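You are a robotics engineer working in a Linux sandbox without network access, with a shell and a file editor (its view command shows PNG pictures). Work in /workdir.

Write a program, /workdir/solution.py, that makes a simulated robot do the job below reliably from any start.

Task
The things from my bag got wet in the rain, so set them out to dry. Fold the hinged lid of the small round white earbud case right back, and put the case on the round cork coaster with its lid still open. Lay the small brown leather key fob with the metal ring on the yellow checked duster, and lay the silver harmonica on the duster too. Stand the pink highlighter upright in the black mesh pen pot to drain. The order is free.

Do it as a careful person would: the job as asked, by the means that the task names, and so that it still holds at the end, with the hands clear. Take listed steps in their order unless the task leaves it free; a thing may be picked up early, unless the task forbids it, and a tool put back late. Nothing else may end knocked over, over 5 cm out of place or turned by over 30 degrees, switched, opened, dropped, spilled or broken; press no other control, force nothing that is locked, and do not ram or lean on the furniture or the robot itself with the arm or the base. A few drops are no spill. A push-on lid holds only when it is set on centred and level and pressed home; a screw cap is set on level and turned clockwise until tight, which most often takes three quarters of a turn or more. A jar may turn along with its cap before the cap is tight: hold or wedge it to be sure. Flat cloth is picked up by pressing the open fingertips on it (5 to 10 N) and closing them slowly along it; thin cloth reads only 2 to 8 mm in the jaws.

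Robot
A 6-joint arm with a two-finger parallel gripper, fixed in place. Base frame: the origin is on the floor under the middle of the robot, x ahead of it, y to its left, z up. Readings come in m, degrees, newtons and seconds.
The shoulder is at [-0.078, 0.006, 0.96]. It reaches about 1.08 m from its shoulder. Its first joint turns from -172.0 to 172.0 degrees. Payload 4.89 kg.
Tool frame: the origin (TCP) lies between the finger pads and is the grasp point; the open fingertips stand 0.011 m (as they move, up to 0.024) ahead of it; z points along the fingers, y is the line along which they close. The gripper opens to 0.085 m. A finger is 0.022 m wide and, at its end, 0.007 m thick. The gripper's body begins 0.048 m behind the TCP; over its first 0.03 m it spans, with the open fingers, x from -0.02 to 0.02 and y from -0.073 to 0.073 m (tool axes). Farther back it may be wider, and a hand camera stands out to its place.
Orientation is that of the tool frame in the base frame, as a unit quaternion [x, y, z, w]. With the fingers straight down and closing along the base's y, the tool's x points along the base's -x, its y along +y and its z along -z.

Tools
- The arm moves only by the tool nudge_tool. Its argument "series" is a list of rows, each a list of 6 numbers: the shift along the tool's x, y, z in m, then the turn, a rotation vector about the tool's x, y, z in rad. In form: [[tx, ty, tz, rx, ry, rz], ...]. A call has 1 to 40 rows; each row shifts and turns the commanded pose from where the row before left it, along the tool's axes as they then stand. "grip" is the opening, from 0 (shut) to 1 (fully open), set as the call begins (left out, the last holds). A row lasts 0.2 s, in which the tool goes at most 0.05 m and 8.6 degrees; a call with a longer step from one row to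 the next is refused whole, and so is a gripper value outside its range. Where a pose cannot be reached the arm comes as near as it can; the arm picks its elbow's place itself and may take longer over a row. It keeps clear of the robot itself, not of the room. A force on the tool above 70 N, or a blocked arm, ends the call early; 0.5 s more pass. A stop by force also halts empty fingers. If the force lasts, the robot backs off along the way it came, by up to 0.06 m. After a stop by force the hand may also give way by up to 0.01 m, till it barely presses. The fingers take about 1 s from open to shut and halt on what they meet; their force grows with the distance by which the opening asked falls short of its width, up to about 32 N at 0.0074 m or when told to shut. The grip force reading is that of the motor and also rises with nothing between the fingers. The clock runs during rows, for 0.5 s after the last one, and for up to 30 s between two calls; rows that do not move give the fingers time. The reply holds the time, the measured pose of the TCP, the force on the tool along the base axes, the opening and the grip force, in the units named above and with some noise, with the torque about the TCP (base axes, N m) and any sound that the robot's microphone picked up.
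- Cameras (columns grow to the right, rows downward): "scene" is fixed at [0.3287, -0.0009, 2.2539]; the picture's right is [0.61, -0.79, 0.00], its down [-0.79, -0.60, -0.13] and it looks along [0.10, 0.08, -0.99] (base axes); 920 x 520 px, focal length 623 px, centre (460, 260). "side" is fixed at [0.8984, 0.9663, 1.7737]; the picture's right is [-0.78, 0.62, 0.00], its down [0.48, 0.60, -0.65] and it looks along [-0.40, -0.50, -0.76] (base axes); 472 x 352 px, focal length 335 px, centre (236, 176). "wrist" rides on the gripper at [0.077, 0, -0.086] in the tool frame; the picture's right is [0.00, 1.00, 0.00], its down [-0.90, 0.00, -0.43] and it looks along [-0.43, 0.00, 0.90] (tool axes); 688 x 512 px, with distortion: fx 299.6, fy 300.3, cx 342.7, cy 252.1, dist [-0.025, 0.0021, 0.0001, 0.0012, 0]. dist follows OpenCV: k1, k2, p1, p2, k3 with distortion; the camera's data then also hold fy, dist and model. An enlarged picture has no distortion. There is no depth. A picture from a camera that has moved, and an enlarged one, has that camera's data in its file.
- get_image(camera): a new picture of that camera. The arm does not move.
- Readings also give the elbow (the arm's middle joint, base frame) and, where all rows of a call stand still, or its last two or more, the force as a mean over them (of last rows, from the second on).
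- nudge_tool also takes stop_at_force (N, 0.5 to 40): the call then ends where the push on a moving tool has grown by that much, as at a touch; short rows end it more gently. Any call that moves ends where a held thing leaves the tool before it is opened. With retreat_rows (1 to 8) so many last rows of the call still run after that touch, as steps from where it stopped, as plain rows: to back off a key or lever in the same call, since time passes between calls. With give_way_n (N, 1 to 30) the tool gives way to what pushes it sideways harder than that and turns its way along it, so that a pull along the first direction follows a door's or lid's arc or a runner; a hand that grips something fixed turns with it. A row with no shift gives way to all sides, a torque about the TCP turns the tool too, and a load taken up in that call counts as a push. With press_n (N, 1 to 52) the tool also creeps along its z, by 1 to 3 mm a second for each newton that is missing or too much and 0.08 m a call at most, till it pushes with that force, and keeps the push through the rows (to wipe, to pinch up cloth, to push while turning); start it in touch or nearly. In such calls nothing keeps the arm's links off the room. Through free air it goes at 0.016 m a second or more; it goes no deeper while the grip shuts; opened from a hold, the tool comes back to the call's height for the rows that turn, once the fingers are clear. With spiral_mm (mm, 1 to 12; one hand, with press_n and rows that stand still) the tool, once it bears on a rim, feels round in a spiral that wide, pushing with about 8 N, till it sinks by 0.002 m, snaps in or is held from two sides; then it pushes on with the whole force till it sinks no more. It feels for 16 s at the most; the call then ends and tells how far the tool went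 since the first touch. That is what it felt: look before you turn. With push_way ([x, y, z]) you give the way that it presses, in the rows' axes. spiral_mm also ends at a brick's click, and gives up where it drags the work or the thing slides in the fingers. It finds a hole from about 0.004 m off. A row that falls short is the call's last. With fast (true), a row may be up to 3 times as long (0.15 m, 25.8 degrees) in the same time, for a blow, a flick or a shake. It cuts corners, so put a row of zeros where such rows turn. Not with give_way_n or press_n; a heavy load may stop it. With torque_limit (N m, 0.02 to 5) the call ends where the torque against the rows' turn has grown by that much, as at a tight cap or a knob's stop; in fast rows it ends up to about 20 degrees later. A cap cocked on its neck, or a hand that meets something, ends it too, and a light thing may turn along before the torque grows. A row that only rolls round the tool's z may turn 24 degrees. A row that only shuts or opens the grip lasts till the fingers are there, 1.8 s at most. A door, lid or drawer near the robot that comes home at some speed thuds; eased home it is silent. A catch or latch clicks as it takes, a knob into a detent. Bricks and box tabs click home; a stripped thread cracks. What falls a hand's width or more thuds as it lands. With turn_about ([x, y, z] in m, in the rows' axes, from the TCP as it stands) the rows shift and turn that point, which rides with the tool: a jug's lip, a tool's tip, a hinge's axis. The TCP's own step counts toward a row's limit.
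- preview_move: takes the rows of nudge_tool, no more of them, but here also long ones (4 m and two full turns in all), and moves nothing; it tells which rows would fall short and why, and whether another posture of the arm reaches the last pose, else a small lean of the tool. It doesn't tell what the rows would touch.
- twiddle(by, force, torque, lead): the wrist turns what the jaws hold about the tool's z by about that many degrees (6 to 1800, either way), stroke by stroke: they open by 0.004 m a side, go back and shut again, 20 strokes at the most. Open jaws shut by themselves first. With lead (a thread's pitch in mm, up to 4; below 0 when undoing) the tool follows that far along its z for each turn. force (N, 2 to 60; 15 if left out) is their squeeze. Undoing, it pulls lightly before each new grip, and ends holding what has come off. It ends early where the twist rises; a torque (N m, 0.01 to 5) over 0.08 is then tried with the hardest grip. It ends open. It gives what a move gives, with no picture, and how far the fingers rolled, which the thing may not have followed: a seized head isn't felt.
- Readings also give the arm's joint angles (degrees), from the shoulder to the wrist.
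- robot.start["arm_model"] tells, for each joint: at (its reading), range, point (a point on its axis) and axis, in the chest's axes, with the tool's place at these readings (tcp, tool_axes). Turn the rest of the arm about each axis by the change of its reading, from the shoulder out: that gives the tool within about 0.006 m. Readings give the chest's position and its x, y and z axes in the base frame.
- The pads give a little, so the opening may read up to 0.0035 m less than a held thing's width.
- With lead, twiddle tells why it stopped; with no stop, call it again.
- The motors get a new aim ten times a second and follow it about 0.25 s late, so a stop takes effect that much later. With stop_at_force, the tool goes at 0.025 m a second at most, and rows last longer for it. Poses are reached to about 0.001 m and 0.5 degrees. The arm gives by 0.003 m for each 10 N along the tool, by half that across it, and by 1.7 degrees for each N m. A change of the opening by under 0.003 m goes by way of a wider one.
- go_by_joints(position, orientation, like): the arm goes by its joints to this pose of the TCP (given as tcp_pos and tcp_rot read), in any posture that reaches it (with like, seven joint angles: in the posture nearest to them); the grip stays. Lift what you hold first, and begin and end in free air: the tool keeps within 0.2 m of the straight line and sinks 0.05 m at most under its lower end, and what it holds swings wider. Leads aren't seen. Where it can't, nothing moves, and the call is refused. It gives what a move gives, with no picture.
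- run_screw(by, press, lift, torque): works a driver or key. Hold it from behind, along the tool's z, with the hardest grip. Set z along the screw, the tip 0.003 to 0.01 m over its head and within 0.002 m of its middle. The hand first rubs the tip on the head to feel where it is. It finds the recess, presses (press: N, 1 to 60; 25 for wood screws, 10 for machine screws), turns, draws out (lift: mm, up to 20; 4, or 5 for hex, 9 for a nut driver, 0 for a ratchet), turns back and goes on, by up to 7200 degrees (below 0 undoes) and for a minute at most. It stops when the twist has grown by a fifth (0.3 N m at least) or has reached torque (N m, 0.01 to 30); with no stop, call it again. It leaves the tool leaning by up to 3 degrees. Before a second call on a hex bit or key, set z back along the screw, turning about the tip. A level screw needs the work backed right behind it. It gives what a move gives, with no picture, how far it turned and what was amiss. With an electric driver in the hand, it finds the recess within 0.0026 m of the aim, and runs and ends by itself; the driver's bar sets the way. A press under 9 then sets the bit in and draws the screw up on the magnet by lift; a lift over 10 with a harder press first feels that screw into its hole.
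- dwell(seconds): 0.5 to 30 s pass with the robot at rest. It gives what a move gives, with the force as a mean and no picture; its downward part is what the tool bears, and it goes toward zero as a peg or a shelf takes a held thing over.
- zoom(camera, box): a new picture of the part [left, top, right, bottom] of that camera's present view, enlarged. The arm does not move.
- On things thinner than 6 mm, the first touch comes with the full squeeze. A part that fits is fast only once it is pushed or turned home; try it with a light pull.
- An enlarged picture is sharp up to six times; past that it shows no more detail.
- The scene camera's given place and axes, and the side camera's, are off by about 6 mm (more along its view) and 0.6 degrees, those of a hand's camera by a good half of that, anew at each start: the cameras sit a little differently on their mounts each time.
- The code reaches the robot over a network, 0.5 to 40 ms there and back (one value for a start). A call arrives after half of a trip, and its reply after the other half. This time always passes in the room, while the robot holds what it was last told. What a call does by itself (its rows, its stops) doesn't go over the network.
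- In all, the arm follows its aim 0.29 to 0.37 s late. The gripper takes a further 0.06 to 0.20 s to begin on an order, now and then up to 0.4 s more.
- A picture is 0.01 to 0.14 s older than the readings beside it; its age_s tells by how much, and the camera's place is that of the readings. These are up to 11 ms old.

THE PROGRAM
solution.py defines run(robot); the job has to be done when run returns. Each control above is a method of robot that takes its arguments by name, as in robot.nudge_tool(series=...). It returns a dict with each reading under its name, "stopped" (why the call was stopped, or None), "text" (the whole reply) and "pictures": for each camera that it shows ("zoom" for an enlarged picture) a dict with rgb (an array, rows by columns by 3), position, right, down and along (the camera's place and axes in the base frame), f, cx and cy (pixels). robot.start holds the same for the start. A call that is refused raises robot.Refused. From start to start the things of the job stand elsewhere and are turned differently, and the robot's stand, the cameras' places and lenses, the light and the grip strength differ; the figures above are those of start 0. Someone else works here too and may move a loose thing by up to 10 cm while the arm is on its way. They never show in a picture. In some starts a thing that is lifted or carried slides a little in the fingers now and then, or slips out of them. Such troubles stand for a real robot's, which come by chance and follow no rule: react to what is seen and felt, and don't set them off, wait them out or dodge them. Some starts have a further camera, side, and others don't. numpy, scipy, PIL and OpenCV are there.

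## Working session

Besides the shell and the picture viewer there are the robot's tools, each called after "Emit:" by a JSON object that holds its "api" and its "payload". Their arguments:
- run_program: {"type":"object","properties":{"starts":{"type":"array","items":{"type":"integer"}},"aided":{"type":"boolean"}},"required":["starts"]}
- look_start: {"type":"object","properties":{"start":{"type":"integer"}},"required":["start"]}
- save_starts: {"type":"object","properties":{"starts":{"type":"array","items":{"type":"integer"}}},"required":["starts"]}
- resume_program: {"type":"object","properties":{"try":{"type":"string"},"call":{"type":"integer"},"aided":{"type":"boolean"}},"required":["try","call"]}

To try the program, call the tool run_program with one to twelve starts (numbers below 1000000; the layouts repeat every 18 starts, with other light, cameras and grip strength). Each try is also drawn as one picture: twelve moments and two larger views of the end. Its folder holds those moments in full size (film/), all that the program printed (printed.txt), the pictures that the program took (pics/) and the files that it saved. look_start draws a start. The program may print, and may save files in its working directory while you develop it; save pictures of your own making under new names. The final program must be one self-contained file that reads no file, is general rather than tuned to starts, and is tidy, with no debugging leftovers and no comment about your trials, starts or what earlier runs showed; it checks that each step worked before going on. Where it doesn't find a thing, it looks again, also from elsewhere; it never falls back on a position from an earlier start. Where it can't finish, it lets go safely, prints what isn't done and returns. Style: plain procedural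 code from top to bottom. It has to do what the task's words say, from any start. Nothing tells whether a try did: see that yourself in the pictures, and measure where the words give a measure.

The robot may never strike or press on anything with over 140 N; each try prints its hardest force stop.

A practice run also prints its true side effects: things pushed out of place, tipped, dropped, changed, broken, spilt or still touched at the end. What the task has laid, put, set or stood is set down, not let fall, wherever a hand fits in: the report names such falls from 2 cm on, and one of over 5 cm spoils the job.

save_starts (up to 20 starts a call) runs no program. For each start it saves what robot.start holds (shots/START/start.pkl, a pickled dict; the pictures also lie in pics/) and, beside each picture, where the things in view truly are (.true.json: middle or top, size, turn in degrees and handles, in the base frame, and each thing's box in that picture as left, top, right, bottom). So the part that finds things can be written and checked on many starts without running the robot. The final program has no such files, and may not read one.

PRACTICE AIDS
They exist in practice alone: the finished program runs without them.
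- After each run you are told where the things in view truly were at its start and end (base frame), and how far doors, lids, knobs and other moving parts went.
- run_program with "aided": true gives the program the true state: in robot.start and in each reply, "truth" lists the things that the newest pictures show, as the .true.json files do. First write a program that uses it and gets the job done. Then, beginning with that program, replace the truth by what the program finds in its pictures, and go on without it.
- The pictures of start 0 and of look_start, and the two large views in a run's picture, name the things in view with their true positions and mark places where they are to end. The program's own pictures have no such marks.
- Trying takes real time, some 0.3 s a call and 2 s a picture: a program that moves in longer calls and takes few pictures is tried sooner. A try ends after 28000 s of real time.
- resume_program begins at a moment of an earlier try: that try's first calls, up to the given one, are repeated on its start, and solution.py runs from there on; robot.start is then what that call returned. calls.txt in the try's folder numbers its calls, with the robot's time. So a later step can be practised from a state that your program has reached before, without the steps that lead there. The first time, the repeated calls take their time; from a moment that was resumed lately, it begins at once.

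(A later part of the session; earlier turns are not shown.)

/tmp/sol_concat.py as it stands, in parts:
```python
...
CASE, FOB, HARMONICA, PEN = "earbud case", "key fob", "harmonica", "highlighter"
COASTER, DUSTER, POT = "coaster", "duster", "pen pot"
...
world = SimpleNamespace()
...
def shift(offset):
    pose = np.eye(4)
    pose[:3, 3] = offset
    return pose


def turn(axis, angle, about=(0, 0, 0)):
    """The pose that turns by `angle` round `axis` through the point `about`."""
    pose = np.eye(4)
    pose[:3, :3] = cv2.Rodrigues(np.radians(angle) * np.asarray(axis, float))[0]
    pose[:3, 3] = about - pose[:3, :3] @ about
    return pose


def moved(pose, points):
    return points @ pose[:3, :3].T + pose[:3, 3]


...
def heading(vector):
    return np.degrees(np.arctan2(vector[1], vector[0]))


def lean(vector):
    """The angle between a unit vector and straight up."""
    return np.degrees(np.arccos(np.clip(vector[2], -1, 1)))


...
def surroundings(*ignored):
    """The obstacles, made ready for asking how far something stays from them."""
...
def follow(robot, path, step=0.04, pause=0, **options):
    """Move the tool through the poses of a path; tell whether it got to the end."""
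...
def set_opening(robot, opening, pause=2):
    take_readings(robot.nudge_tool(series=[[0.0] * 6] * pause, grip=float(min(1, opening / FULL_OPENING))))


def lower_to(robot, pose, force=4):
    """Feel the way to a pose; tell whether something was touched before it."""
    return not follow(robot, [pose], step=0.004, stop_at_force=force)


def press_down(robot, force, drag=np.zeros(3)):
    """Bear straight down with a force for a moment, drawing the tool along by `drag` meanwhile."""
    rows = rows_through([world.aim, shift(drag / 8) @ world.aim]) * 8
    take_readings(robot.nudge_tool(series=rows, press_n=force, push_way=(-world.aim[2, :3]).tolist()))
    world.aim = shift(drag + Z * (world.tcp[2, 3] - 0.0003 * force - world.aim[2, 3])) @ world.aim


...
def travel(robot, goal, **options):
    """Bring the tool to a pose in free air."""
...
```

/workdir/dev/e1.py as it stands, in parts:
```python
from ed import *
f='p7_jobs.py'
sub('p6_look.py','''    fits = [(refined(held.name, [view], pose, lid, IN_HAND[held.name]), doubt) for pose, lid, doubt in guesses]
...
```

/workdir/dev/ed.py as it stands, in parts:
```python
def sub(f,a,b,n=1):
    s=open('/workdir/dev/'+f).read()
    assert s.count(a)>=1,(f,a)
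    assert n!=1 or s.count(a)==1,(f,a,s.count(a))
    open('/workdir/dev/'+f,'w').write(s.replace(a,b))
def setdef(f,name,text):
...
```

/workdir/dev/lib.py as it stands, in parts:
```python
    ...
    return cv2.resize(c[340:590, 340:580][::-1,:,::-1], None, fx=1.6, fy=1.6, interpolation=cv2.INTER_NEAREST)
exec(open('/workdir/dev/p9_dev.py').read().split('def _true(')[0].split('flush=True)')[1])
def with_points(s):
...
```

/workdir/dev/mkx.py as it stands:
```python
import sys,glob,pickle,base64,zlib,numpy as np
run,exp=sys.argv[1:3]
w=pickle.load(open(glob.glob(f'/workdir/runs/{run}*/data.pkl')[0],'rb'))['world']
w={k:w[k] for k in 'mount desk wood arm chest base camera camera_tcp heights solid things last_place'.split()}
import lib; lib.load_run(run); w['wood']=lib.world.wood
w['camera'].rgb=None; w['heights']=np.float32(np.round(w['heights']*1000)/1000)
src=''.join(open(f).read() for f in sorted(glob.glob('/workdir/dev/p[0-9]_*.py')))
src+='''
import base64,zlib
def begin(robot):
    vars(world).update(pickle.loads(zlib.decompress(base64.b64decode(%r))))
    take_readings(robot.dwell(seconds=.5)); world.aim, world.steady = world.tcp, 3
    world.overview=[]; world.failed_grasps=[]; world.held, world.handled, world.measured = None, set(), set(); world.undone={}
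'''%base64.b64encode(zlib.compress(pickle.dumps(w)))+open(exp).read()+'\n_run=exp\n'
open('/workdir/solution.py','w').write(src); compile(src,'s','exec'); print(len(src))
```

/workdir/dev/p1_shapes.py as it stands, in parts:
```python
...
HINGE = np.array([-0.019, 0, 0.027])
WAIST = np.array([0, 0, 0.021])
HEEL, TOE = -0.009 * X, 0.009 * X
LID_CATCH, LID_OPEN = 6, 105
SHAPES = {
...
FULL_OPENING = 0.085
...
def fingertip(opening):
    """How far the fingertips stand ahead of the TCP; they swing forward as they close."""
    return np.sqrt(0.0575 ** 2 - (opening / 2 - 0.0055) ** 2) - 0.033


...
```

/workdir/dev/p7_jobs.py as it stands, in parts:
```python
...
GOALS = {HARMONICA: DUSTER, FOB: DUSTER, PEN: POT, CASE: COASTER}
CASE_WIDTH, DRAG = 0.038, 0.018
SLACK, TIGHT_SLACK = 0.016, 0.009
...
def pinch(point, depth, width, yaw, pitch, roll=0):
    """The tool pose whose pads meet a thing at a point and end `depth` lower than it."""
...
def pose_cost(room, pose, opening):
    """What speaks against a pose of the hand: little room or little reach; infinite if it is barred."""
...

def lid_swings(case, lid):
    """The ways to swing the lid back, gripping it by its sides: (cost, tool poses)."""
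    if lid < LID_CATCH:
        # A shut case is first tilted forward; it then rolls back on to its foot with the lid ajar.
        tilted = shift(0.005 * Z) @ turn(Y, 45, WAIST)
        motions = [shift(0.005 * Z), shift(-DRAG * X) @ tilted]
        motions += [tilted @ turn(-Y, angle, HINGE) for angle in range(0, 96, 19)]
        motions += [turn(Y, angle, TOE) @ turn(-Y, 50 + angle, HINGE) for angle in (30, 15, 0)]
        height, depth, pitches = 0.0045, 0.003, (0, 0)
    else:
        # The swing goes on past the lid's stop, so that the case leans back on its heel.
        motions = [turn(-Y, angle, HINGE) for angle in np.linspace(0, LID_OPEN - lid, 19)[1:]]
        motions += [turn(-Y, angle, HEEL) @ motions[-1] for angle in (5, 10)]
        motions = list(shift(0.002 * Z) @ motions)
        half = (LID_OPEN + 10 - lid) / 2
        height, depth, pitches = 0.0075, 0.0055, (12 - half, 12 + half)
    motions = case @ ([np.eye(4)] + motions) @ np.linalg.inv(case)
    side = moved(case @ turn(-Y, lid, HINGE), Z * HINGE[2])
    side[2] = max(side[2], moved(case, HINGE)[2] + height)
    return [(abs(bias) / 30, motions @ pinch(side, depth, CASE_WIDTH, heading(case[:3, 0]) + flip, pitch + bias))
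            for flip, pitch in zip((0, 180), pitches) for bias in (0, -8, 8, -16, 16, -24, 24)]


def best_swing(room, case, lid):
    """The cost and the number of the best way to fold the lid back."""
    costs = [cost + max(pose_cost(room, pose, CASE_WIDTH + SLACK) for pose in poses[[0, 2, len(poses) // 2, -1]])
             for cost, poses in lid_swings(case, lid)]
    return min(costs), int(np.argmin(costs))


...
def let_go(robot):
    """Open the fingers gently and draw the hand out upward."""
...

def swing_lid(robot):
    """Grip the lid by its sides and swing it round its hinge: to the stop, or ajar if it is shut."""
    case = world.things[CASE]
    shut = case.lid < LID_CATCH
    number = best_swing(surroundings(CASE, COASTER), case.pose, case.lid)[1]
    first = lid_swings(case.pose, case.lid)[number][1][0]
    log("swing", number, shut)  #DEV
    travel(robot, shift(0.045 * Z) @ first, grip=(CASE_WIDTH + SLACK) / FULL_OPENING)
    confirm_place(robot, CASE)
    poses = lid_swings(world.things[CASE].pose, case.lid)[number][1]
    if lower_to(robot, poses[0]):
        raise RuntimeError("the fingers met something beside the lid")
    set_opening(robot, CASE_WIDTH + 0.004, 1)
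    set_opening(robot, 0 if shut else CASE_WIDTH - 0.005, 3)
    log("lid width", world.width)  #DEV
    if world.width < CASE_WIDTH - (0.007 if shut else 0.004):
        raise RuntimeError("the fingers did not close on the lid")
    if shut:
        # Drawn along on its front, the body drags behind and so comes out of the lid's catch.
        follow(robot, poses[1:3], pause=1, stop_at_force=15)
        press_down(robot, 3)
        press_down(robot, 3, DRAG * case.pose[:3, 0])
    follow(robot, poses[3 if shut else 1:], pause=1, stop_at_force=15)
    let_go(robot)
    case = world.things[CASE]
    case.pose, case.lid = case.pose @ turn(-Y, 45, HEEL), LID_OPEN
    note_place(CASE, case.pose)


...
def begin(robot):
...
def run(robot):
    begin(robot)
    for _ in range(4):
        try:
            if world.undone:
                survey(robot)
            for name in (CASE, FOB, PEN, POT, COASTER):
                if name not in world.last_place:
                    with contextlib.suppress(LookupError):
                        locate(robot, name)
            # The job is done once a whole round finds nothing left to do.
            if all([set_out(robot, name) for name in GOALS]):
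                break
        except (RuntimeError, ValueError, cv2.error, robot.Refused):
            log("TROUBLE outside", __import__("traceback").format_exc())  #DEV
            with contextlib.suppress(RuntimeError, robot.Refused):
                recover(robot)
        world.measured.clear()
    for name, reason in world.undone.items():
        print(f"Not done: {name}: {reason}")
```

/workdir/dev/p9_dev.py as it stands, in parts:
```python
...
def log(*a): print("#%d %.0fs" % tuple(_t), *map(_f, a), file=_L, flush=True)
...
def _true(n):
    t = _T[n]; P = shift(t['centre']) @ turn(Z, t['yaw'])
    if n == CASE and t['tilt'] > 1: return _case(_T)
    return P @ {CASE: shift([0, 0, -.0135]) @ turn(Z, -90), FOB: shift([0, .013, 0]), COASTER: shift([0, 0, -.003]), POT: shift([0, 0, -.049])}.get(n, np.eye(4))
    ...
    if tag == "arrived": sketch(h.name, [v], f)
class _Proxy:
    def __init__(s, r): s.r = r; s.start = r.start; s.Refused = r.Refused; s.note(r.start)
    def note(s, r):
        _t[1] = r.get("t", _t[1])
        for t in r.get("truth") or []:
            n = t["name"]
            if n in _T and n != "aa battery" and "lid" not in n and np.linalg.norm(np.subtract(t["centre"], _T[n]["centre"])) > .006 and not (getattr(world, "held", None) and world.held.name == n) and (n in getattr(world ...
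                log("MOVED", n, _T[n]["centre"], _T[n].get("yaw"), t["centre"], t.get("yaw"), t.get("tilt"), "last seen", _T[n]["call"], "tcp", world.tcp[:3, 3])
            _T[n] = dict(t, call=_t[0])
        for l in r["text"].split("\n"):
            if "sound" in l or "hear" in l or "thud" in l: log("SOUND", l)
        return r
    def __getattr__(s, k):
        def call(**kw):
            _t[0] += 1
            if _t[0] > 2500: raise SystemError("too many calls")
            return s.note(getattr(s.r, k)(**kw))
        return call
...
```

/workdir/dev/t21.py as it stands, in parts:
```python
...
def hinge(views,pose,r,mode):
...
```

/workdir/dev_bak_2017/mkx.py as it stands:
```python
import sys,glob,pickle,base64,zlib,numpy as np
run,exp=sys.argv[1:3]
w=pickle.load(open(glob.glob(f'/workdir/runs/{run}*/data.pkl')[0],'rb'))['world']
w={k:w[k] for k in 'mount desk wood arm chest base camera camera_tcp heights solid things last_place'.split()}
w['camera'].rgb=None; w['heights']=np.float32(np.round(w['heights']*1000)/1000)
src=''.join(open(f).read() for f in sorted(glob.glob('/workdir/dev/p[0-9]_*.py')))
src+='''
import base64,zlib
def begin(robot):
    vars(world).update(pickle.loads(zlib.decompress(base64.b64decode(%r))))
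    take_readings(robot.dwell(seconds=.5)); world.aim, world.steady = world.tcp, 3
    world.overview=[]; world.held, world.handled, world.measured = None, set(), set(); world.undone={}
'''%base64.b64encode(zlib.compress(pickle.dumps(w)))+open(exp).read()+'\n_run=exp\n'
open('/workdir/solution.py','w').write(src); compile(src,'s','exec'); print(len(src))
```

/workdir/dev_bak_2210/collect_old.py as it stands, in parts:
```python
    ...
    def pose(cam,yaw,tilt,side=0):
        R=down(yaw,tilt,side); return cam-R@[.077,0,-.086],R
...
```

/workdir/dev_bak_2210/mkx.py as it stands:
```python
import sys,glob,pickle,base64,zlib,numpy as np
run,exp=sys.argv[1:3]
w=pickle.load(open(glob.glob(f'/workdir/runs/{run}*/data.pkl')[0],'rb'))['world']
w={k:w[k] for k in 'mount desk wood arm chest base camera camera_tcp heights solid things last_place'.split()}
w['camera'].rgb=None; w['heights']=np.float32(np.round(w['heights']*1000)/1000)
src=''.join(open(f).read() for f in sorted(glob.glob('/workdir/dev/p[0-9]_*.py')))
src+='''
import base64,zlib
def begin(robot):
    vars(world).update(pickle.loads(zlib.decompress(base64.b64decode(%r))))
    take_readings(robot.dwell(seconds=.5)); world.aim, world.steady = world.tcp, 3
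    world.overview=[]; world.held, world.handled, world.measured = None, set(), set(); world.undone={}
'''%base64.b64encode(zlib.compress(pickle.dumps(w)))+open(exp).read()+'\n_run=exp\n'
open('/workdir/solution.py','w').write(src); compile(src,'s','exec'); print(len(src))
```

```bash
cd /workdir && cp -r dev dev_bak_0210 && cd dev && cat ed.py && cat > /tmp/e.py <<'E'
from ed import *
setdef('p7_jobs.py','lid_swings','''def side_grips(case, lid, height, depth, pitches):
    """The tool poses, each with its cost, that grip the lid by its sides at least `height` over the hinge."""
    side = moved(case @ turn(-Y, lid, HINGE), Z * HINGE[2])
    side[2] = max(side[2], moved(case, HINGE)[2] + height)
    return [(abs(bias) / 30, pinch(side, depth, CASE_WIDTH, heading(case[:3, 0]) + flip, pitch + bias))
            for flip, pitch in zip((0, 180), pitches) for bias in (0, -8, 8, -16, 16, -24, 24)]


def face_grips(case, lid):
    """The tool poses, each with its cost, that grip a raised lid between its top and its underside."""
    middle = case @ turn(-Y, lid, HINGE) @ shift((HINGE[2] + LID_THICKNESS / 2) * Z)
    toward_hinge = turn(Y, -90) @ shift((0.004 - fingertip(LID_THICKNESS)) * Z)
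    return [(abs(slant) / 30, middle @ turn(Z, slant) @ toward_hinge @ turn(Z, flip))
            for flip in (-90, 90) for slant in (0, -12, 12, -24, 24, -36, 36)]


def lid_swings(case, lid):
    """The ways to take the lid through its next stage: from shut to ajar, to raised, to right back."""
    if lid < LID_CATCH:
        # A shut case is first tilted forward; it then rolls back on to its foot with the lid ajar.
        tilted = shift(0.005 * Z) @ turn(Y, 45, WAIST)
        motions = [shift(0.005 * Z), shift(-DRAG * X) @ tilted]
        motions += [tilted @ turn(-Y, angle, HINGE) for angle in range(0, 96, 19)]
        motions += [turn(Y, angle, TOE) @ turn(-Y, 50 + angle, HINGE) for angle in (30, 15, 0)]
        width, grips = CASE_WIDTH, side_grips(case, lid, 0.0045, 0.003, (0, 0))
    elif lid < LID_RAISED:
        # Let go on its toe, the case would rock over backward, so the swing ends on its heel.
        motions = [shift(0.001 * Z) @ turn(-Y, angle, HINGE) for angle in np.linspace(0, 72 - lid, 12)[1:]]
        motions.append(turn(-Y, 3, HEEL) @ turn(-Y, 72 - lid, HINGE))
        half = (75 - lid) / 2
        width, grips = CASE_WIDTH, side_grips(case, lid, 0.0075, 0.0055, (12 - half, 12 + half))
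    else:
        motions = [turn(-Y, angle, HINGE) for angle in np.linspace(0, LID_OPEN + OVERSWING - lid, 12)[1:]]
        motions.append(shift(-0.001 * Z) @ motions[-1])
        width, grips = LID_THICKNESS, face_grips(case, lid)
    motions = case @ ([np.eye(4)] + motions) @ np.linalg.inv(case)
    return [SimpleNamespace(cost=cost, poses=motions @ tool, width=width) for cost, tool in grips]
''')
setdef('p7_jobs.py','best_swing','''def best_swing(room, case, lid):
    """The cost and the number of the best way to take the lid through its next stage."""
    costs = [swing.cost + max(pose_cost(room, pose, swing.width + SLACK) for pose in swing.poses[[0, 2, 6, -1]])
             for swing in lid_swings(case, lid)]
    return min(costs), int(np.argmin(costs))
''')
setdef('p7_jobs.py','swing_lid','''def ease_upright(robot, case, tool):
    """Let the wide open case lean on the rear finger, and bring it slowly on to its foot with that.

    It only just balances: let go all at once, it would rock over backward.
    """
    set_opening(robot, LID_THICKNESS + 0.005, 3)
    leaning = case @ turn(-Y, OVERSWING, HINGE)
    upright = leaning @ turn(Y, OVERSWING + 1, HEEL) @ np.linalg.inv(leaning) @ tool
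    slack = (world.width - LID_THICKNESS) / 2 * case[:3, 0]
    follow(robot, [shift(slack) @ upright], step=0.0008, pause=2)
    tr("pushed")  #DEV
    follow(robot, [upright], step=0.0004, pause=1)


def swing_lid(robot):
    """Grip the lid and swing it round its hinge through its next stage."""
    lid = world.things[CASE].lid
    number = best_swing(surroundings(CASE, COASTER), world.things[CASE].pose, lid)[1]
    swing = lid_swings(world.things[CASE].pose, lid)[number]
    log("swing", number, lid, swing.poses[0][:3, 2])  #DEV
    outward = Z if lid < LID_RAISED else -swing.poses[0][:3, 2]
    travel(robot, shift(0.045 * outward) @ swing.poses[0], grip=(swing.width + SLACK) / FULL_OPENING)
    confirm_place(robot, CASE)
    case = world.things[CASE].pose
    poses = lid_swings(case, lid)[number].poses
    if lower_to(robot, poses[0]):
        raise RuntimeError("the fingers met something beside the lid")
    set_opening(robot, swing.width + 0.004, 1)
    set_opening(robot, 0 if lid < LID_CATCH else swing.width - 0.005, 3)
    log("lid width", world.width)  #DEV
    tr("gripped")  #DEV
    if world.width < swing.width - (0.007 if lid < LID_CATCH else 0.004):
        raise RuntimeError("the fingers did not close on the lid")
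    if lid < LID_CATCH:
        # Drawn along on its front, the body drags behind and so comes out of the lid's catch.
        follow(robot, poses[1:3], pause=1, stop_at_force=15)
        press_down(robot, 3)
        press_down(robot, 3, DRAG * case[:3, 0])
    follow(robot, poses[3 if lid < LID_CATCH else 1:], pause=1, stop_at_force=15)
    tr("swung")  #DEV
    if lid >= LID_RAISED:
        ease_upright(robot, case, poses[-1])
    let_go(robot)
    world.things[CASE].lid = 90
''')
sub('p7_jobs.py','CASE_WIDTH, DRAG = 0.038, 0.018','CASE_WIDTH, LID_THICKNESS = 0.038, 0.0174\nDRAG, OVERSWING = 0.018, 6')
sub('p1_shapes.py','LID_CATCH, LID_OPEN = 6, 105','LID_CATCH, LID_RAISED, LID_OPEN = 6, 58, 105')
sub('p9_dev.py','class _Proxy:','def tr(tag): pass\nclass _Proxy:')
E
PYTHONPATH=. python3 /tmp/e.py
cat > x14.py <<'E'
def exp(robot):
    global tr, confirm_place
    begin(robot); rng=np.random.default_rng(1)
    def tr(tag):
        r=robot.get_image(camera="wrist"); t=_T[CASE]; P=_true(CASE); l=_T[CASE+' lid']
        log('X',tag,'t',t['tilt'],t['centre'],t['yaw'],'l',l['now'],'w',world.width,'seen',t['call']==_t[0],'dz',world.tcp[2,3]-world.aim[2,3])
        return SimpleNamespace(pose=P,lid=l['now'])
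    confirm_place=lambda *a:None
    def see(tag,noise=1):
        c=tr(tag)
        if lean(c.pose[:3,2])<10: c.pose[2,3]=.756
        e=rng.uniform(-.0014,.0014,3)*(1,1,.6)*noise; c.pose=shift(e)@c.pose@turn(Z,noise*rng.uniform(-2,2)); c.lid+=noise*rng.uniform(-2,2)
        log('X noise',c.pose[:3,:3].T@e*1000); world.things[CASE]=c; return c
    for k in range(6):
        c=see('NOW')
        if lean(c.pose[:3,2])>10: return
        swing_lid(robot); c=see('RAISED')
        if lean(c.pose[:3,2])>10: return
        swing_lid(robot); c=see('RESULT',0)
        if lean(c.pose[:3,2])>10: return
        T=side_grips(c.pose,30,.0075,.0055,(-30,50))[0][1]
        P=[c.pose@turn(-Y,a-30,HINGE)@np.linalg.inv(c.pose)@T for a in np.linspace(c.lid,28,12)]
        travel(robot,shift(.045*Z)@P[0],grip=.054/.085); lower_to(robot,P[0]); set_opening(robot,.042,1); set_opening(robot,.033,3)
        follow(robot,P[1:],pause=1); let_go(robot)
E
python3 mkx.py 021_start43 x14.py
```

```text
def sub(f,a,b,n=1):
    s=open('/workdir/dev/'+f).read()
    assert s.count(a)>=1,(f,a)
    assert n!=1 or s.count(a)==1,(f,a,s.count(a))
    open('/workdir/dev/'+f,'w').write(s.replace(a,b))
def setdef(f,name,text):
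    import re
    s=open('/workdir/dev/'+f).read()
    m=re.search(r'^def %s\(.*?(?=\n\n\n|\Z)'%name,s,re.S|re.M); assert m,(f,name)
    t=text.strip('\n')
    s=s[:m.start()]+t+s[m.end():] if t else s[:m.start()]+s[m.end()+3:]
    if not s.endswith('\n'): s+='\n'
    open('/workdir/dev/'+f,'w').write(s)
166820
```

Emit:
{"api": "resume_program", "payload": {"try": "021_start43", "call": 295, "aided": true}}

```text
start 43: the program ran to its end; ended at 432 s after 14 calls; force stops 0; side effects: none; picture: runs/034_start43/film.png
truly, at the start (base frame, m): earbud case lid middle [0.332, 0.757, 0.796], turned to 29.7 degrees (shut 0.0, open 105.0); earbud case middle [0.326, 0.756, 0.767], turned -84.0 degrees; coaster middle [0.471, 0.402, 0.753], turned 98.0 degrees; key fob middle [0.498, 0.831, 0.756], turned -47.0 degrees; duster middle [0.449, 0.225, 0.751], its own corners [[0.338, 0.105, 0.751], [0.553, 0.11, 0.753], [0.551, 0.329, 0.753], [0.336, 0.325, 0.752]], 100% lying open; harmonica middle [0.541, 0.542, 0.76], turned 52.0 degrees; highlighter middle [0.452, 0.595, 0.758], turned -109.0 degrees; pen pot middle [0.683, 0.511, 0.799], turned -74.0 degrees; main fader middle [0.628, 0.238, 0.802], slid to 0.0 (shut 0.0, open 0.06); computer fader middle [0.628, 0.3, 0.802], slid to 0.0 (shut 0.0, open 0.06); aa battery middle [0.602, 0.15, 0.757], turned 70.0 degrees; keyboard fader middle [0.628, 0.344, 0.802], slid to 0.0 (shut 0.0, open 0.06); aa battery middle [0.633, 0.138, 0.757], turned 95.0 degrees; microphone fader middle [0.628, 0.388, 0.802], slid to 0.0 (shut 0.0, open 0.06); right charger spring middle [0.645, 0.03, 0.771], slid to -0.0 (shut 0.0, open 0.004); crumpled paper middle [0.606, -0.013, 0.769], turned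 0.0 degrees
truly, at the end (base frame, m): earbud case lid middle [0.507, 0.413, 0.77], turned to 61.8 degrees (shut 0.0, open 105.0); earbud case middle [0.47, 0.409, 0.771], turned -85.0 degrees; coaster middle [0.471, 0.403, 0.753], turned 97.0 degrees; key fob middle [0.458, 0.199, 0.754], turned -165.0 degrees; duster middle [0.449, 0.225, 0.751], its own corners [[0.338, 0.105, 0.751], [0.553, 0.11, 0.753], [0.551, 0.329, 0.753], [0.336, 0.325, 0.752]], 100% lying open; harmonica middle [0.445, 0.266, 0.761], turned 0.0 degrees; highlighter middle [0.681, 0.511, 0.815], turned -56.0 degrees; pen pot middle [0.683, 0.511, 0.799], turned -73.0 degrees; microphone fader middle [0.628, 0.388, 0.802], slid to 0.0 (shut 0.0, open 0.06); keyboard fader middle [0.628, 0.344, 0.802], slid to 0.0 (shut 0.0, open 0.06); computer fader middle [0.628, 0.3, 0.802], slid to 0.0 (shut 0.0, open 0.06); main fader middle [0.628, 0.238, 0.802], slid to 0.0 (shut 0.0, open 0.06); microphone gain knob middle [0.742, 0.388, 0.803], turned to -135.0 degrees (shut -135.0, open 135.0); mixer middle [0.72, 0.31, 0.772], turned -90.0 degrees; keyboard gain knob middle [0.742, 0.344, 0.803], turned to -135.0 degrees (shut -135.0, open 135.0); computer gain knob middle [0.742, 0.3, 0.803], turned to -135.0 degrees (shut -135.0, open 135.0)
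truly, parts that move: earbud case lid turns from 0 (shut) to 105 (open) degrees: 29.7 at the start, 28.6 to 61.8 on the way, 61.8 at the end; main fader slides from 0 (shut) to 60 (open) mm: 0 at the start, 0 to 0 on the way, 0 at the end; computer fader slides from 0 (shut) to 60 (open) mm: 0 at the start, 0 to 0 on the way, 0 at the end; keyboard fader slides from 0 (shut) to 60 (open) mm: 0 at the start, 0 to 0 on the way, 0 at the end; microphone fader slides from 0 (shut) to 60 (open) mm: 0 at the start, 0 to 0 on the way, 0 at the end; right charger spring slides from 0 (shut) to 4 (open) mm: -0 at the start, -0 to -0 on the way, -0 at the end; G5 piano key turns from 0 (shut) to 3 (open) degrees: -0 at the start, -0 to -0 on the way, -0 at the end; F5 piano key turns from 0 (shut) to 3 (open) degrees: -0 at the start, -0 to -0 on the way, -0 at the end
```

```bash
cd /workdir/runs; d=$(ls -d 034*); cut -c1-150 $d/log.txt
```

```text
#2 413s X NOW t 0 [0.449, 0.402, 0.77] -90 l 29.8 w 0.0537 seen True dz 0
#2 413s X noise [-0.0726,-1.2596,-0.5978]
#2 413s swing 0 29.05 [0.1903,0.006,-0.9817]
#7 423s lid width 0.0383
#8 423s X gripped t 0 [0.449, 0.403, 0.77] -90 l 28.6 w 0.0383 seen True dz 0.000313
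#10 426s X swung t 13 [0.448, 0.404, 0.771] -90 l 61.7 w 0.0383 seen True dz -0.000844
#11 428s MOVED earbud case [0.448, 0.404, 0.771] -90 [0.47, 0.409, 0.771] -85 66 last seen 10 tcp [0.4746,0.4049,0.8149]
#14 432s X RAISED t 66 [0.47, 0.409, 0.771] -85 l 61.8 w 0.0547 seen True dz -0.0007308
#14 432s X noise [0.0751,-0.9456,-0.107]
#14 432s cpu 2.576 undone {} {'harmonica': ([0.445, 0.266, 0.761], 0), 'key fob': ([0.458, 0.199, 0.754], 1), 'highlighter': ([0.681, 0.511, 0.815], 9
```

```bash
cd /workdir/dev && cat > x15.py <<'E'
def exp(robot):
    global tr, confirm_place, sits_as_before
    begin(robot); rng=np.random.default_rng(1)
    def tr(tag):
        r=robot.get_image(camera="wrist"); t=_T[CASE]; P=_true(CASE); l=_T[CASE+' lid']
        log('X',tag,'t',t['tilt'],t['centre'],t['yaw'],'l',l['now'],'piv',l['pivot'],'w',world.width,t['call']==_t[0],'d',np.round((world.tcp-world.aim)[:3,3]*1000,1))
        return SimpleNamespace(pose=P,lid=l['now'])
    confirm_place=lambda *a:None
    c=tr('now'); c.pose[2,3]=.756; world.things[CASE]=c; C=c.pose; Ci=np.linalg.inv(C)
    T=side_grips(C,c.lid,.0075,.0055,(-10,50))[0][1]
    travel(robot,shift(.045*Z)@T,grip=.054/.085); lower_to(robot,T); set_opening(robot,.042,1); set_opening(robot,.033,3); tr('grip')
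    def at(a,h): return shift(h*Z)@C@turn(-Y,a-30,HINGE)@Ci@T
    follow(robot,[at(30,.003)],pause=1); tr('lift')
    robot.dwell(seconds=2); tr('dwell')
    follow(robot,[at(a,.003) for a in np.linspace(34,72,11)],pause=1); tr('72')
    robot.dwell(seconds=1); tr('dwell'); robot.dwell(seconds=2); tr('dwell')
    for h in (.002,.001,0,-.001,-.002,-.003,0,.003):
        follow(robot,[at(72,h)],pause=1); tr('h%g'%h); log(robot.dwell(seconds=.5)['wrist_force'])
E
python3 mkx.py 021_start43 x15.py
```

```text
166691
```

Emit:
{"api": "resume_program", "payload": {"try": "021_start43", "call": 295, "aided": true}}

```text
start 43: the program ran to its end; ended at 450 s after 42 calls; force stops 0; side effects: earbud lid is still touched; picture: runs/035_start43/film.png
truly, at the start (base frame, m): earbud case lid middle [0.332, 0.757, 0.796], turned to 29.7 degrees (shut 0.0, open 105.0); earbud case middle [0.326, 0.756, 0.767], turned -84.0 degrees; coaster middle [0.471, 0.402, 0.753], turned 98.0 degrees; key fob middle [0.498, 0.831, 0.756], turned -47.0 degrees; duster middle [0.449, 0.225, 0.751], its own corners [[0.338, 0.105, 0.751], [0.553, 0.11, 0.753], [0.551, 0.329, 0.753], [0.336, 0.325, 0.752]], 100% lying open; harmonica middle [0.541, 0.542, 0.76], turned 52.0 degrees; highlighter middle [0.452, 0.595, 0.758], turned -109.0 degrees; pen pot middle [0.683, 0.511, 0.799], turned -74.0 degrees; main fader middle [0.628, 0.238, 0.802], slid to 0.0 (shut 0.0, open 0.06); computer fader middle [0.628, 0.3, 0.802], slid to 0.0 (shut 0.0, open 0.06); aa battery middle [0.602, 0.15, 0.757], turned 70.0 degrees; keyboard fader middle [0.628, 0.344, 0.802], slid to 0.0 (shut 0.0, open 0.06); aa battery middle [0.633, 0.138, 0.757], turned 95.0 degrees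; microphone fader middle [0.628, 0.388, 0.802], slid to 0.0 (shut 0.0, open 0.06); right charger spring middle [0.645, 0.03, 0.771], slid to -0.0 (shut 0.0, open 0.004); crumpled paper middle [0.606, -0.013, 0.769], turned 0.0 degrees
truly, at the end (base frame, m): earbud case lid middle [0.467, 0.402, 0.805], turned to 75.0 degrees (shut 0.0, open 105.0); earbud case middle [0.449, 0.402, 0.77], turned -90.0 degrees; coaster middle [0.471, 0.403, 0.753], turned 97.0 degrees; key fob middle [0.458, 0.199, 0.754], turned -165.0 degrees; duster middle [0.449, 0.225, 0.751], its own corners [[0.338, 0.105, 0.751], [0.553, 0.11, 0.753], [0.551, 0.329, 0.753], [0.336, 0.325, 0.752]], 100% lying open; harmonica middle [0.445, 0.266, 0.761], turned 0.0 degrees; highlighter middle [0.681, 0.511, 0.815], turned -56.0 degrees; pen pot middle [0.683, 0.511, 0.799], turned -73.0 degrees; microphone fader middle [0.628, 0.388, 0.802], slid to 0.0 (shut 0.0, open 0.06); keyboard fader middle [0.628, 0.344, 0.802], slid to 0.0 (shut 0.0, open 0.06); computer fader middle [0.628, 0.3, 0.802], slid to 0.0 (shut 0.0, open 0.06); main fader middle [0.628, 0.238, 0.802], slid to 0.0 (shut 0.0, open 0.06); mixer middle [0.72, 0.31, 0.772], turned -90.0 degrees; microphone gain knob middle [0.742, 0.388, 0.803], turned to -135.0 degrees (shut -135.0, open 135.0); keyboard gain knob middle [0.742, 0.344, 0.803], turned to -135.0 degrees (shut -135.0, open 135.0); computer gain knob middle [0.742, 0.3, 0.803], turned to -135.0 degrees (shut -135.0, open 135.0)
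truly, parts that move: earbud case lid turns from 0 (shut) to 105 (open) degrees: 29.7 at the start, 29.3 to 75 on the way, 75 at the end; main fader slides from 0 (shut) to 60 (open) mm: 0 at the start, 0 to 0 on the way, 0 at the end; computer fader slides from 0 (shut) to 60 (open) mm: 0 at the start, 0 to 0 on the way, 0 at the end; keyboard fader slides from 0 (shut) to 60 (open) mm: 0 at the start, 0 to 0 on the way, 0 at the end; microphone fader slides from 0 (shut) to 60 (open) mm: 0 at the start, 0 to 0 on the way, 0 at the end; right charger spring slides from 0 (shut) to 4 (open) mm: -0 at the start, -0 to -0 on the way, -0 at the end; microphone gain knob turns from -135 (shut) to 135 (open) degrees: -135 at the start, -135 to -135 on the way, -135 at the end; keyboard gain knob turns from -135 (shut) to 135 (open) degrees: -135 at the start, -135 to -135 on the way, -135 at the end
```

```bash
cd /workdir/runs; d=$(ls -d 035*); cut -c1-170 $d/log.txt
```

```text
#2 413s X now t 0 [0.449, 0.402, 0.77] -90 l 29.8 piv [0.467, 0.402, 0.783] w 0.0537 True d [0.0,0.0,0.0]
#8 422s X grip t 0 [0.449, 0.402, 0.77] -90 l 29.3 piv [0.468, 0.402, 0.783] w 0.0383 True d [-1.2,0.0,0.1]
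#10 423s X lift t 6 [0.45, 0.402, 0.77] -90 l 35.1 piv [0.467, 0.402, 0.786] w 0.0383 True d [-1.5,0.1,-0.4]
#12 426s X dwell t 5 [0.45, 0.402, 0.77] -90 l 35.1 piv [0.467, 0.402, 0.786] w 0.0383 True d [-1.5,0.1,-0.4]
#14 429s X 72 t 3 [0.449, 0.402, 0.77] -90 l 74.6 piv [0.467, 0.402, 0.785] w 0.0383 True d [-0.8,0.0,-0.4]
#16 430s X dwell t 3 [0.449, 0.402, 0.77] -90 l 74.8 piv [0.467, 0.402, 0.785] w 0.0383 True d [-0.8,0.0,-0.4]
#18 433s X dwell t 3 [0.449, 0.402, 0.77] -90 l 74.7 piv [0.467, 0.402, 0.785] w 0.0383 True d [-0.8,0.0,-0.4]
#20 434s X h0.002 t 1 [0.449, 0.402, 0.77] -90 l 72.6 piv [0.467, 0.402, 0.784] w 0.0383 True d [-1.5,0.2,-0.7]
#21 435s [0.3, 0.4, -0.4]
#23 436s X h0.001 t 1 [0.449, 0.401, 0.77] -90 l 70.2 piv [0.468, 0.401, 0.783] w 0.0383 True d [-0.5,-0.5,-0.2]
#24 437s [-1.1, 0.2, -0.3]
#26 438s X h0 t 4 [0.449, 0.402, 0.77] -90 l 68.1 piv [0.468, 0.402, 0.782] w 0.0383 True d [-0.6,-0.3,0.3]
#27 439s [0.8, -0.2, 0.4]
#29 440s X h-0.001 t 11 [0.446, 0.401, 0.771] -90 l 60.1 piv [0.467, 0.401, 0.781] w 0.0383 True d [-1.5,-0.5,-0.6]
#30 442s [-0.1, 0.0, -0.6]
#32 443s X h-0.002 t 14 [0.446, 0.402, 0.771] -90 l 57.5 piv [0.468, 0.402, 0.78] w 0.0383 True d [-1.3,0.5,-0.1]
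#33 444s [0.5, 0.2, -0.5]
#35 445s X h-0.003 t 14 [0.446, 0.402, 0.771] -90 l 57.2 piv [0.467, 0.402, 0.78] w 0.0383 True d [-1.3,0.5,0.9]
#36 446s [-0.2, 0.6, -0.4]
#38 447s X h0 t 7 [0.447, 0.402, 0.77] -90 l 65 piv [0.467, 0.402, 0.782] w 0.0383 True d [-1.3,0.5,-0.2]
#39 448s [0.6, 0.1, -0.8]
#41 449s X h0.003 t 3 [0.448, 0.402, 0.77] -90 l 75 piv [0.466, 0.402, 0.785] w 0.0383 True d [-2.4,0.2,-0.3]
#42 450s [-0.3, 0.4, -0.6]
#42 450s cpu 2.014 undone {} {'harmonica': ([0.445, 0.266, 0.761], 0), 'key fob': ([0.458, 0.199, 0.754], 1), 'highlighter': ([0.681, 0.511, 0.815], 90), 'earbud case': (
```

```bash
cd /workdir/dev && cat > /tmp/e.py <<'E'
from ed import *
sub('p7_jobs.py','''        # Let go on its toe, the case would rock over backward, so the swing ends on its heel.
        motions = [shift(0.001 * Z) @ turn(-Y, angle, HINGE) for angle in np.linspace(0, 72 - lid, 12)[1:]]
        motions.append(turn(-Y, 3, HEEL) @ turn(-Y, 72 - lid, HINGE))
        half = (75 - lid) / 2
''','''        half = (LID_RAISED + 10 - lid) / 2
        motions = [shift(0.0013 * Z) @ turn(-Y, angle, HINGE) for angle in np.linspace(0, 2 * half, 10)[1:]]
''')
sub('p1_shapes.py','6, 58, 105','6, 53, 105')
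sub('p7_jobs.py','''        motions = [turn(-Y, angle, HINGE) for angle in np.linspace(0, LID_OPEN + OVERSWING - lid, 12)[1:]]
        motions.append(shift(-0.001 * Z) @ motions[-1])
''','''        # The body hangs free until the lid is at its stop, and is then lowered on to its heel.
        motions = [shift(0.002 * Z) @ turn(-Y, angle, HINGE)
                   for angle in np.linspace(0, LID_OPEN + OVERSWING - lid, 12)[1:]]
        motions.append(shift(-0.002 * Z) @ motions[-1])
''')
sub('p7_jobs.py','''    follow(robot, [shift(slack) @ upright], step=0.0008, pause=2)
''','''    tr("leans")  #DEV
    for k in (3, 2, 1):  #DEV
        follow(robot, [shift(slack - k * .001 * case[:3, 0]) @ upright], step=0.0008, pause=2); tr("short %d" % k)  #DEV
    follow(robot, [shift(slack) @ upright], step=0.0008, pause=2)
''')
s=open('x14.py').read().replace("'seen',t['call']==_t[0],'dz',world.tcp[2,3]-world.aim[2,3]","t['call']==_t[0],'d',np.round((world.tcp-world.aim)[:3,3]*1000,1)").replace("P=[c.pose@","P=[shift(.0013*Z)@c.pose@").replace("range(6)","range(4)")
open('x14.py','w').write(s)
E
PYTHONPATH=. python3 /tmp/e.py; python3 mkx.py 021_start43 x14.py
```

```text
166998
```

Emit:
{"api": "resume_program", "payload": {"try": "021_start43", "call": 295, "aided": true}}

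```text
start 43: the program ran to its end; ended at 502 s after 59 calls; force stops 0; side effects: none; picture: runs/036_start43/film.png
truly, at the start (base frame, m): earbud case lid middle [0.332, 0.757, 0.796], turned to 29.7 degrees (shut 0.0, open 105.0); earbud case middle [0.326, 0.756, 0.767], turned -84.0 degrees; coaster middle [0.471, 0.402, 0.753], turned 98.0 degrees; key fob middle [0.498, 0.831, 0.756], turned -47.0 degrees; duster middle [0.449, 0.225, 0.751], its own corners [[0.338, 0.105, 0.751], [0.553, 0.11, 0.753], [0.551, 0.329, 0.753], [0.336, 0.325, 0.752]], 100% lying open; harmonica middle [0.541, 0.542, 0.76], turned 52.0 degrees; highlighter middle [0.452, 0.595, 0.758], turned -109.0 degrees; pen pot middle [0.683, 0.511, 0.799], turned -74.0 degrees; main fader middle [0.628, 0.238, 0.802], slid to 0.0 (shut 0.0, open 0.06); computer fader middle [0.628, 0.3, 0.802], slid to 0.0 (shut 0.0, open 0.06); aa battery middle [0.602, 0.15, 0.757], turned 70.0 degrees; keyboard fader middle [0.628, 0.344, 0.802], slid to 0.0 (shut 0.0, open 0.06); aa battery middle [0.633, 0.138, 0.757], turned 95.0 degrees; microphone fader middle [0.628, 0.388, 0.802], slid to 0.0 (shut 0.0, open 0.06); right charger spring middle [0.645, 0.03, 0.771], slid to -0.0 (shut 0.0, open 0.004); crumpled paper middle [0.606, -0.013, 0.769], turned 0.0 degrees
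truly, at the end (base frame, m): earbud case lid middle [0.505, 0.409, 0.77], turned to 66.7 degrees (shut 0.0, open 105.0); earbud case middle [0.467, 0.405, 0.771], turned -84.0 degrees; coaster middle [0.471, 0.402, 0.753], turned 97.0 degrees; key fob middle [0.458, 0.199, 0.754], turned -165.0 degrees; duster middle [0.449, 0.225, 0.751], its own corners [[0.338, 0.105, 0.751], [0.553, 0.11, 0.753], [0.551, 0.329, 0.753], [0.336, 0.325, 0.752]], 100% lying open; harmonica middle [0.445, 0.266, 0.761], turned 0.0 degrees; highlighter middle [0.681, 0.511, 0.815], turned -56.0 degrees; pen pot middle [0.683, 0.511, 0.799], turned -73.0 degrees; microphone fader middle [0.628, 0.388, 0.802], slid to 0.0 (shut 0.0, open 0.06); keyboard fader middle [0.628, 0.344, 0.802], slid to 0.0 (shut 0.0, open 0.06); computer fader middle [0.628, 0.3, 0.802], slid to 0.0 (shut 0.0, open 0.06); main fader middle [0.628, 0.238, 0.802], slid to 0.0 (shut 0.0, open 0.06); microphone gain knob middle [0.742, 0.388, 0.803], turned to -135.0 degrees (shut -135.0, open 135.0); mixer middle [0.72, 0.31, 0.772], turned -90.0 degrees; keyboard gain knob middle [0.742, 0.344, 0.803], turned to -135.0 degrees (shut -135.0, open 135.0); computer gain knob middle [0.742, 0.3, 0.803], turned to -135.0 degrees (shut -135.0, open 135.0)
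truly, parts that move: earbud case lid turns from 0 (shut) to 105 (open) degrees: 29.7 at the start, 28.6 to 105 on the way, 66.7 at the end; main fader slides from 0 (shut) to 60 (open) mm: 0 at the start, 0 to 0 on the way, 0 at the end; computer fader slides from 0 (shut) to 60 (open) mm: 0 at the start, 0 to 0 on the way, 0 at the end; keyboard fader slides from 0 (shut) to 60 (open) mm: 0 at the start, 0 to 0 on the way, 0 at the end; microphone fader slides from 0 (shut) to 60 (open) mm: 0 at the start, 0 to 0 on the way, 0 at the end; right charger spring slides from 0 (shut) to 4 (open) mm: -0 at the start, -0 to -0 on the way, -0 at the end; microphone gain knob turns from -135 (shut) to 135 (open) degrees: -135 at the start, -135 to -135 on the way, -135 at the end; keyboard gain knob turns from -135 (shut) to 135 (open) degrees: -135 at the start, -135 to -135 on the way, -135 at the end
```

```bash
cd /workdir/runs; d=$(ls -d 036*); cut -c1-130 $d/log.txt
```

```text
#2 413s X NOW t 0 [0.449, 0.402, 0.77] -90 l 29.8 w 0.0537 True d [0.0,0.0,0.0]
#2 413s X noise [-0.0726,-1.2596,-0.5978]
#2 413s swing 0 29.05 [0.0867,0.0027,-0.9962]
#7 422s lid width 0.0383
#8 422s X gripped t 0 [0.449, 0.403, 0.77] -90 l 28.6 w 0.0383 True d [-0.8,-0.1,0.6]
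#10 425s X swung t 1 [0.448, 0.403, 0.77] -89 l 63 w 0.0383 True d [-1.4,-0.1,0.1]
#14 430s X RAISED t 0 [0.448, 0.403, 0.77] -89 l 62.9 w 0.0543 True d [-0.4,0.0,-0.1]
#14 430s X noise [0.1954,-0.9219,-0.1525]
#14 430s swing 7 61.01 [0.4845,0.0101,-0.8747]
#19 444s lid width 0.0173
#20 444s X gripped t 0 [0.446, 0.402, 0.77] -89 l 61.4 w 0.0173 True d [-0.6,-0.3,0.1]
#22 448s X swung t 7 [0.446, 0.402, 0.773] -89 l 105 w 0.0173 True d [0.2,-0.5,0.4]
#24 449s X leans t 5 [0.448, 0.402, 0.77] -89 l 105 w 0.0216 True d [0.2,-0.5,0.4]
#26 452s X short 3 t 0 [0.446, 0.402, 0.77] -89 l 105 w 0.0216 True d [-0.2,0.4,-0.2]
#28 454s X short 2 t 0 [0.446, 0.402, 0.77] -90 l 105 w 0.0216 True d [-0.0,-0.7,-0.2]
#30 455s X short 1 t 0 [0.445, 0.402, 0.77] -90 l 104.9 w 0.0216 True d [1.0,-0.7,-0.2]
#32 457s X pushed t 0 [0.444, 0.402, 0.77] -89 l 104.9 w 0.0216 True d [0.1,-0.1,-0.0]
#37 464s X RESULT t 0 [0.444, 0.402, 0.77] -89 l 105 w 0.0379 True d [-0.9,0.5,-1.4]
#37 464s X noise [0.0,0.0,0.0]
#47 485s X NOW t 0 [0.446, 0.402, 0.77] -89 l 30.8 w 0.054 True d [-0.6,-0.6,-0.1]
#47 485s X noise [0.1269,1.0251,-0.1628]
#47 485s swing 0 29.85 [0.0798,-0.0003,-0.9968]
#52 494s lid width 0.0379
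#53 494s X gripped t 0 [0.446, 0.402, 0.77] -89 l 30.2 w 0.0379 True d [0.4,0.8,0.7]
#55 497s X swung t 3 [0.445, 0.4, 0.77] -89 l 66.7 w 0.0379 True d [-0.7,-1.1,1.1]
#56 499s MOVED earbud case [0.445, 0.4, 0.77] -89 [0.467, 0.405, 0.771] -84 64 last seen 55 tcp [0.4641,0.3998,0.8183]
#59 502s X RAISED t 64 [0.467, 0.405, 0.771] -84 l 66.7 w 0.0542 True d [-0.6,-0.1,0.0]
#59 502s X noise [-0.3918,0.6871,0.4945]
#59 502s cpu 4.92 undone {} {'harmonica': ([0.445, 0.266, 0.761], 0), 'key fob': ([0.458, 0.199, 0.754], 1), 'highlighter': ([0.68
```

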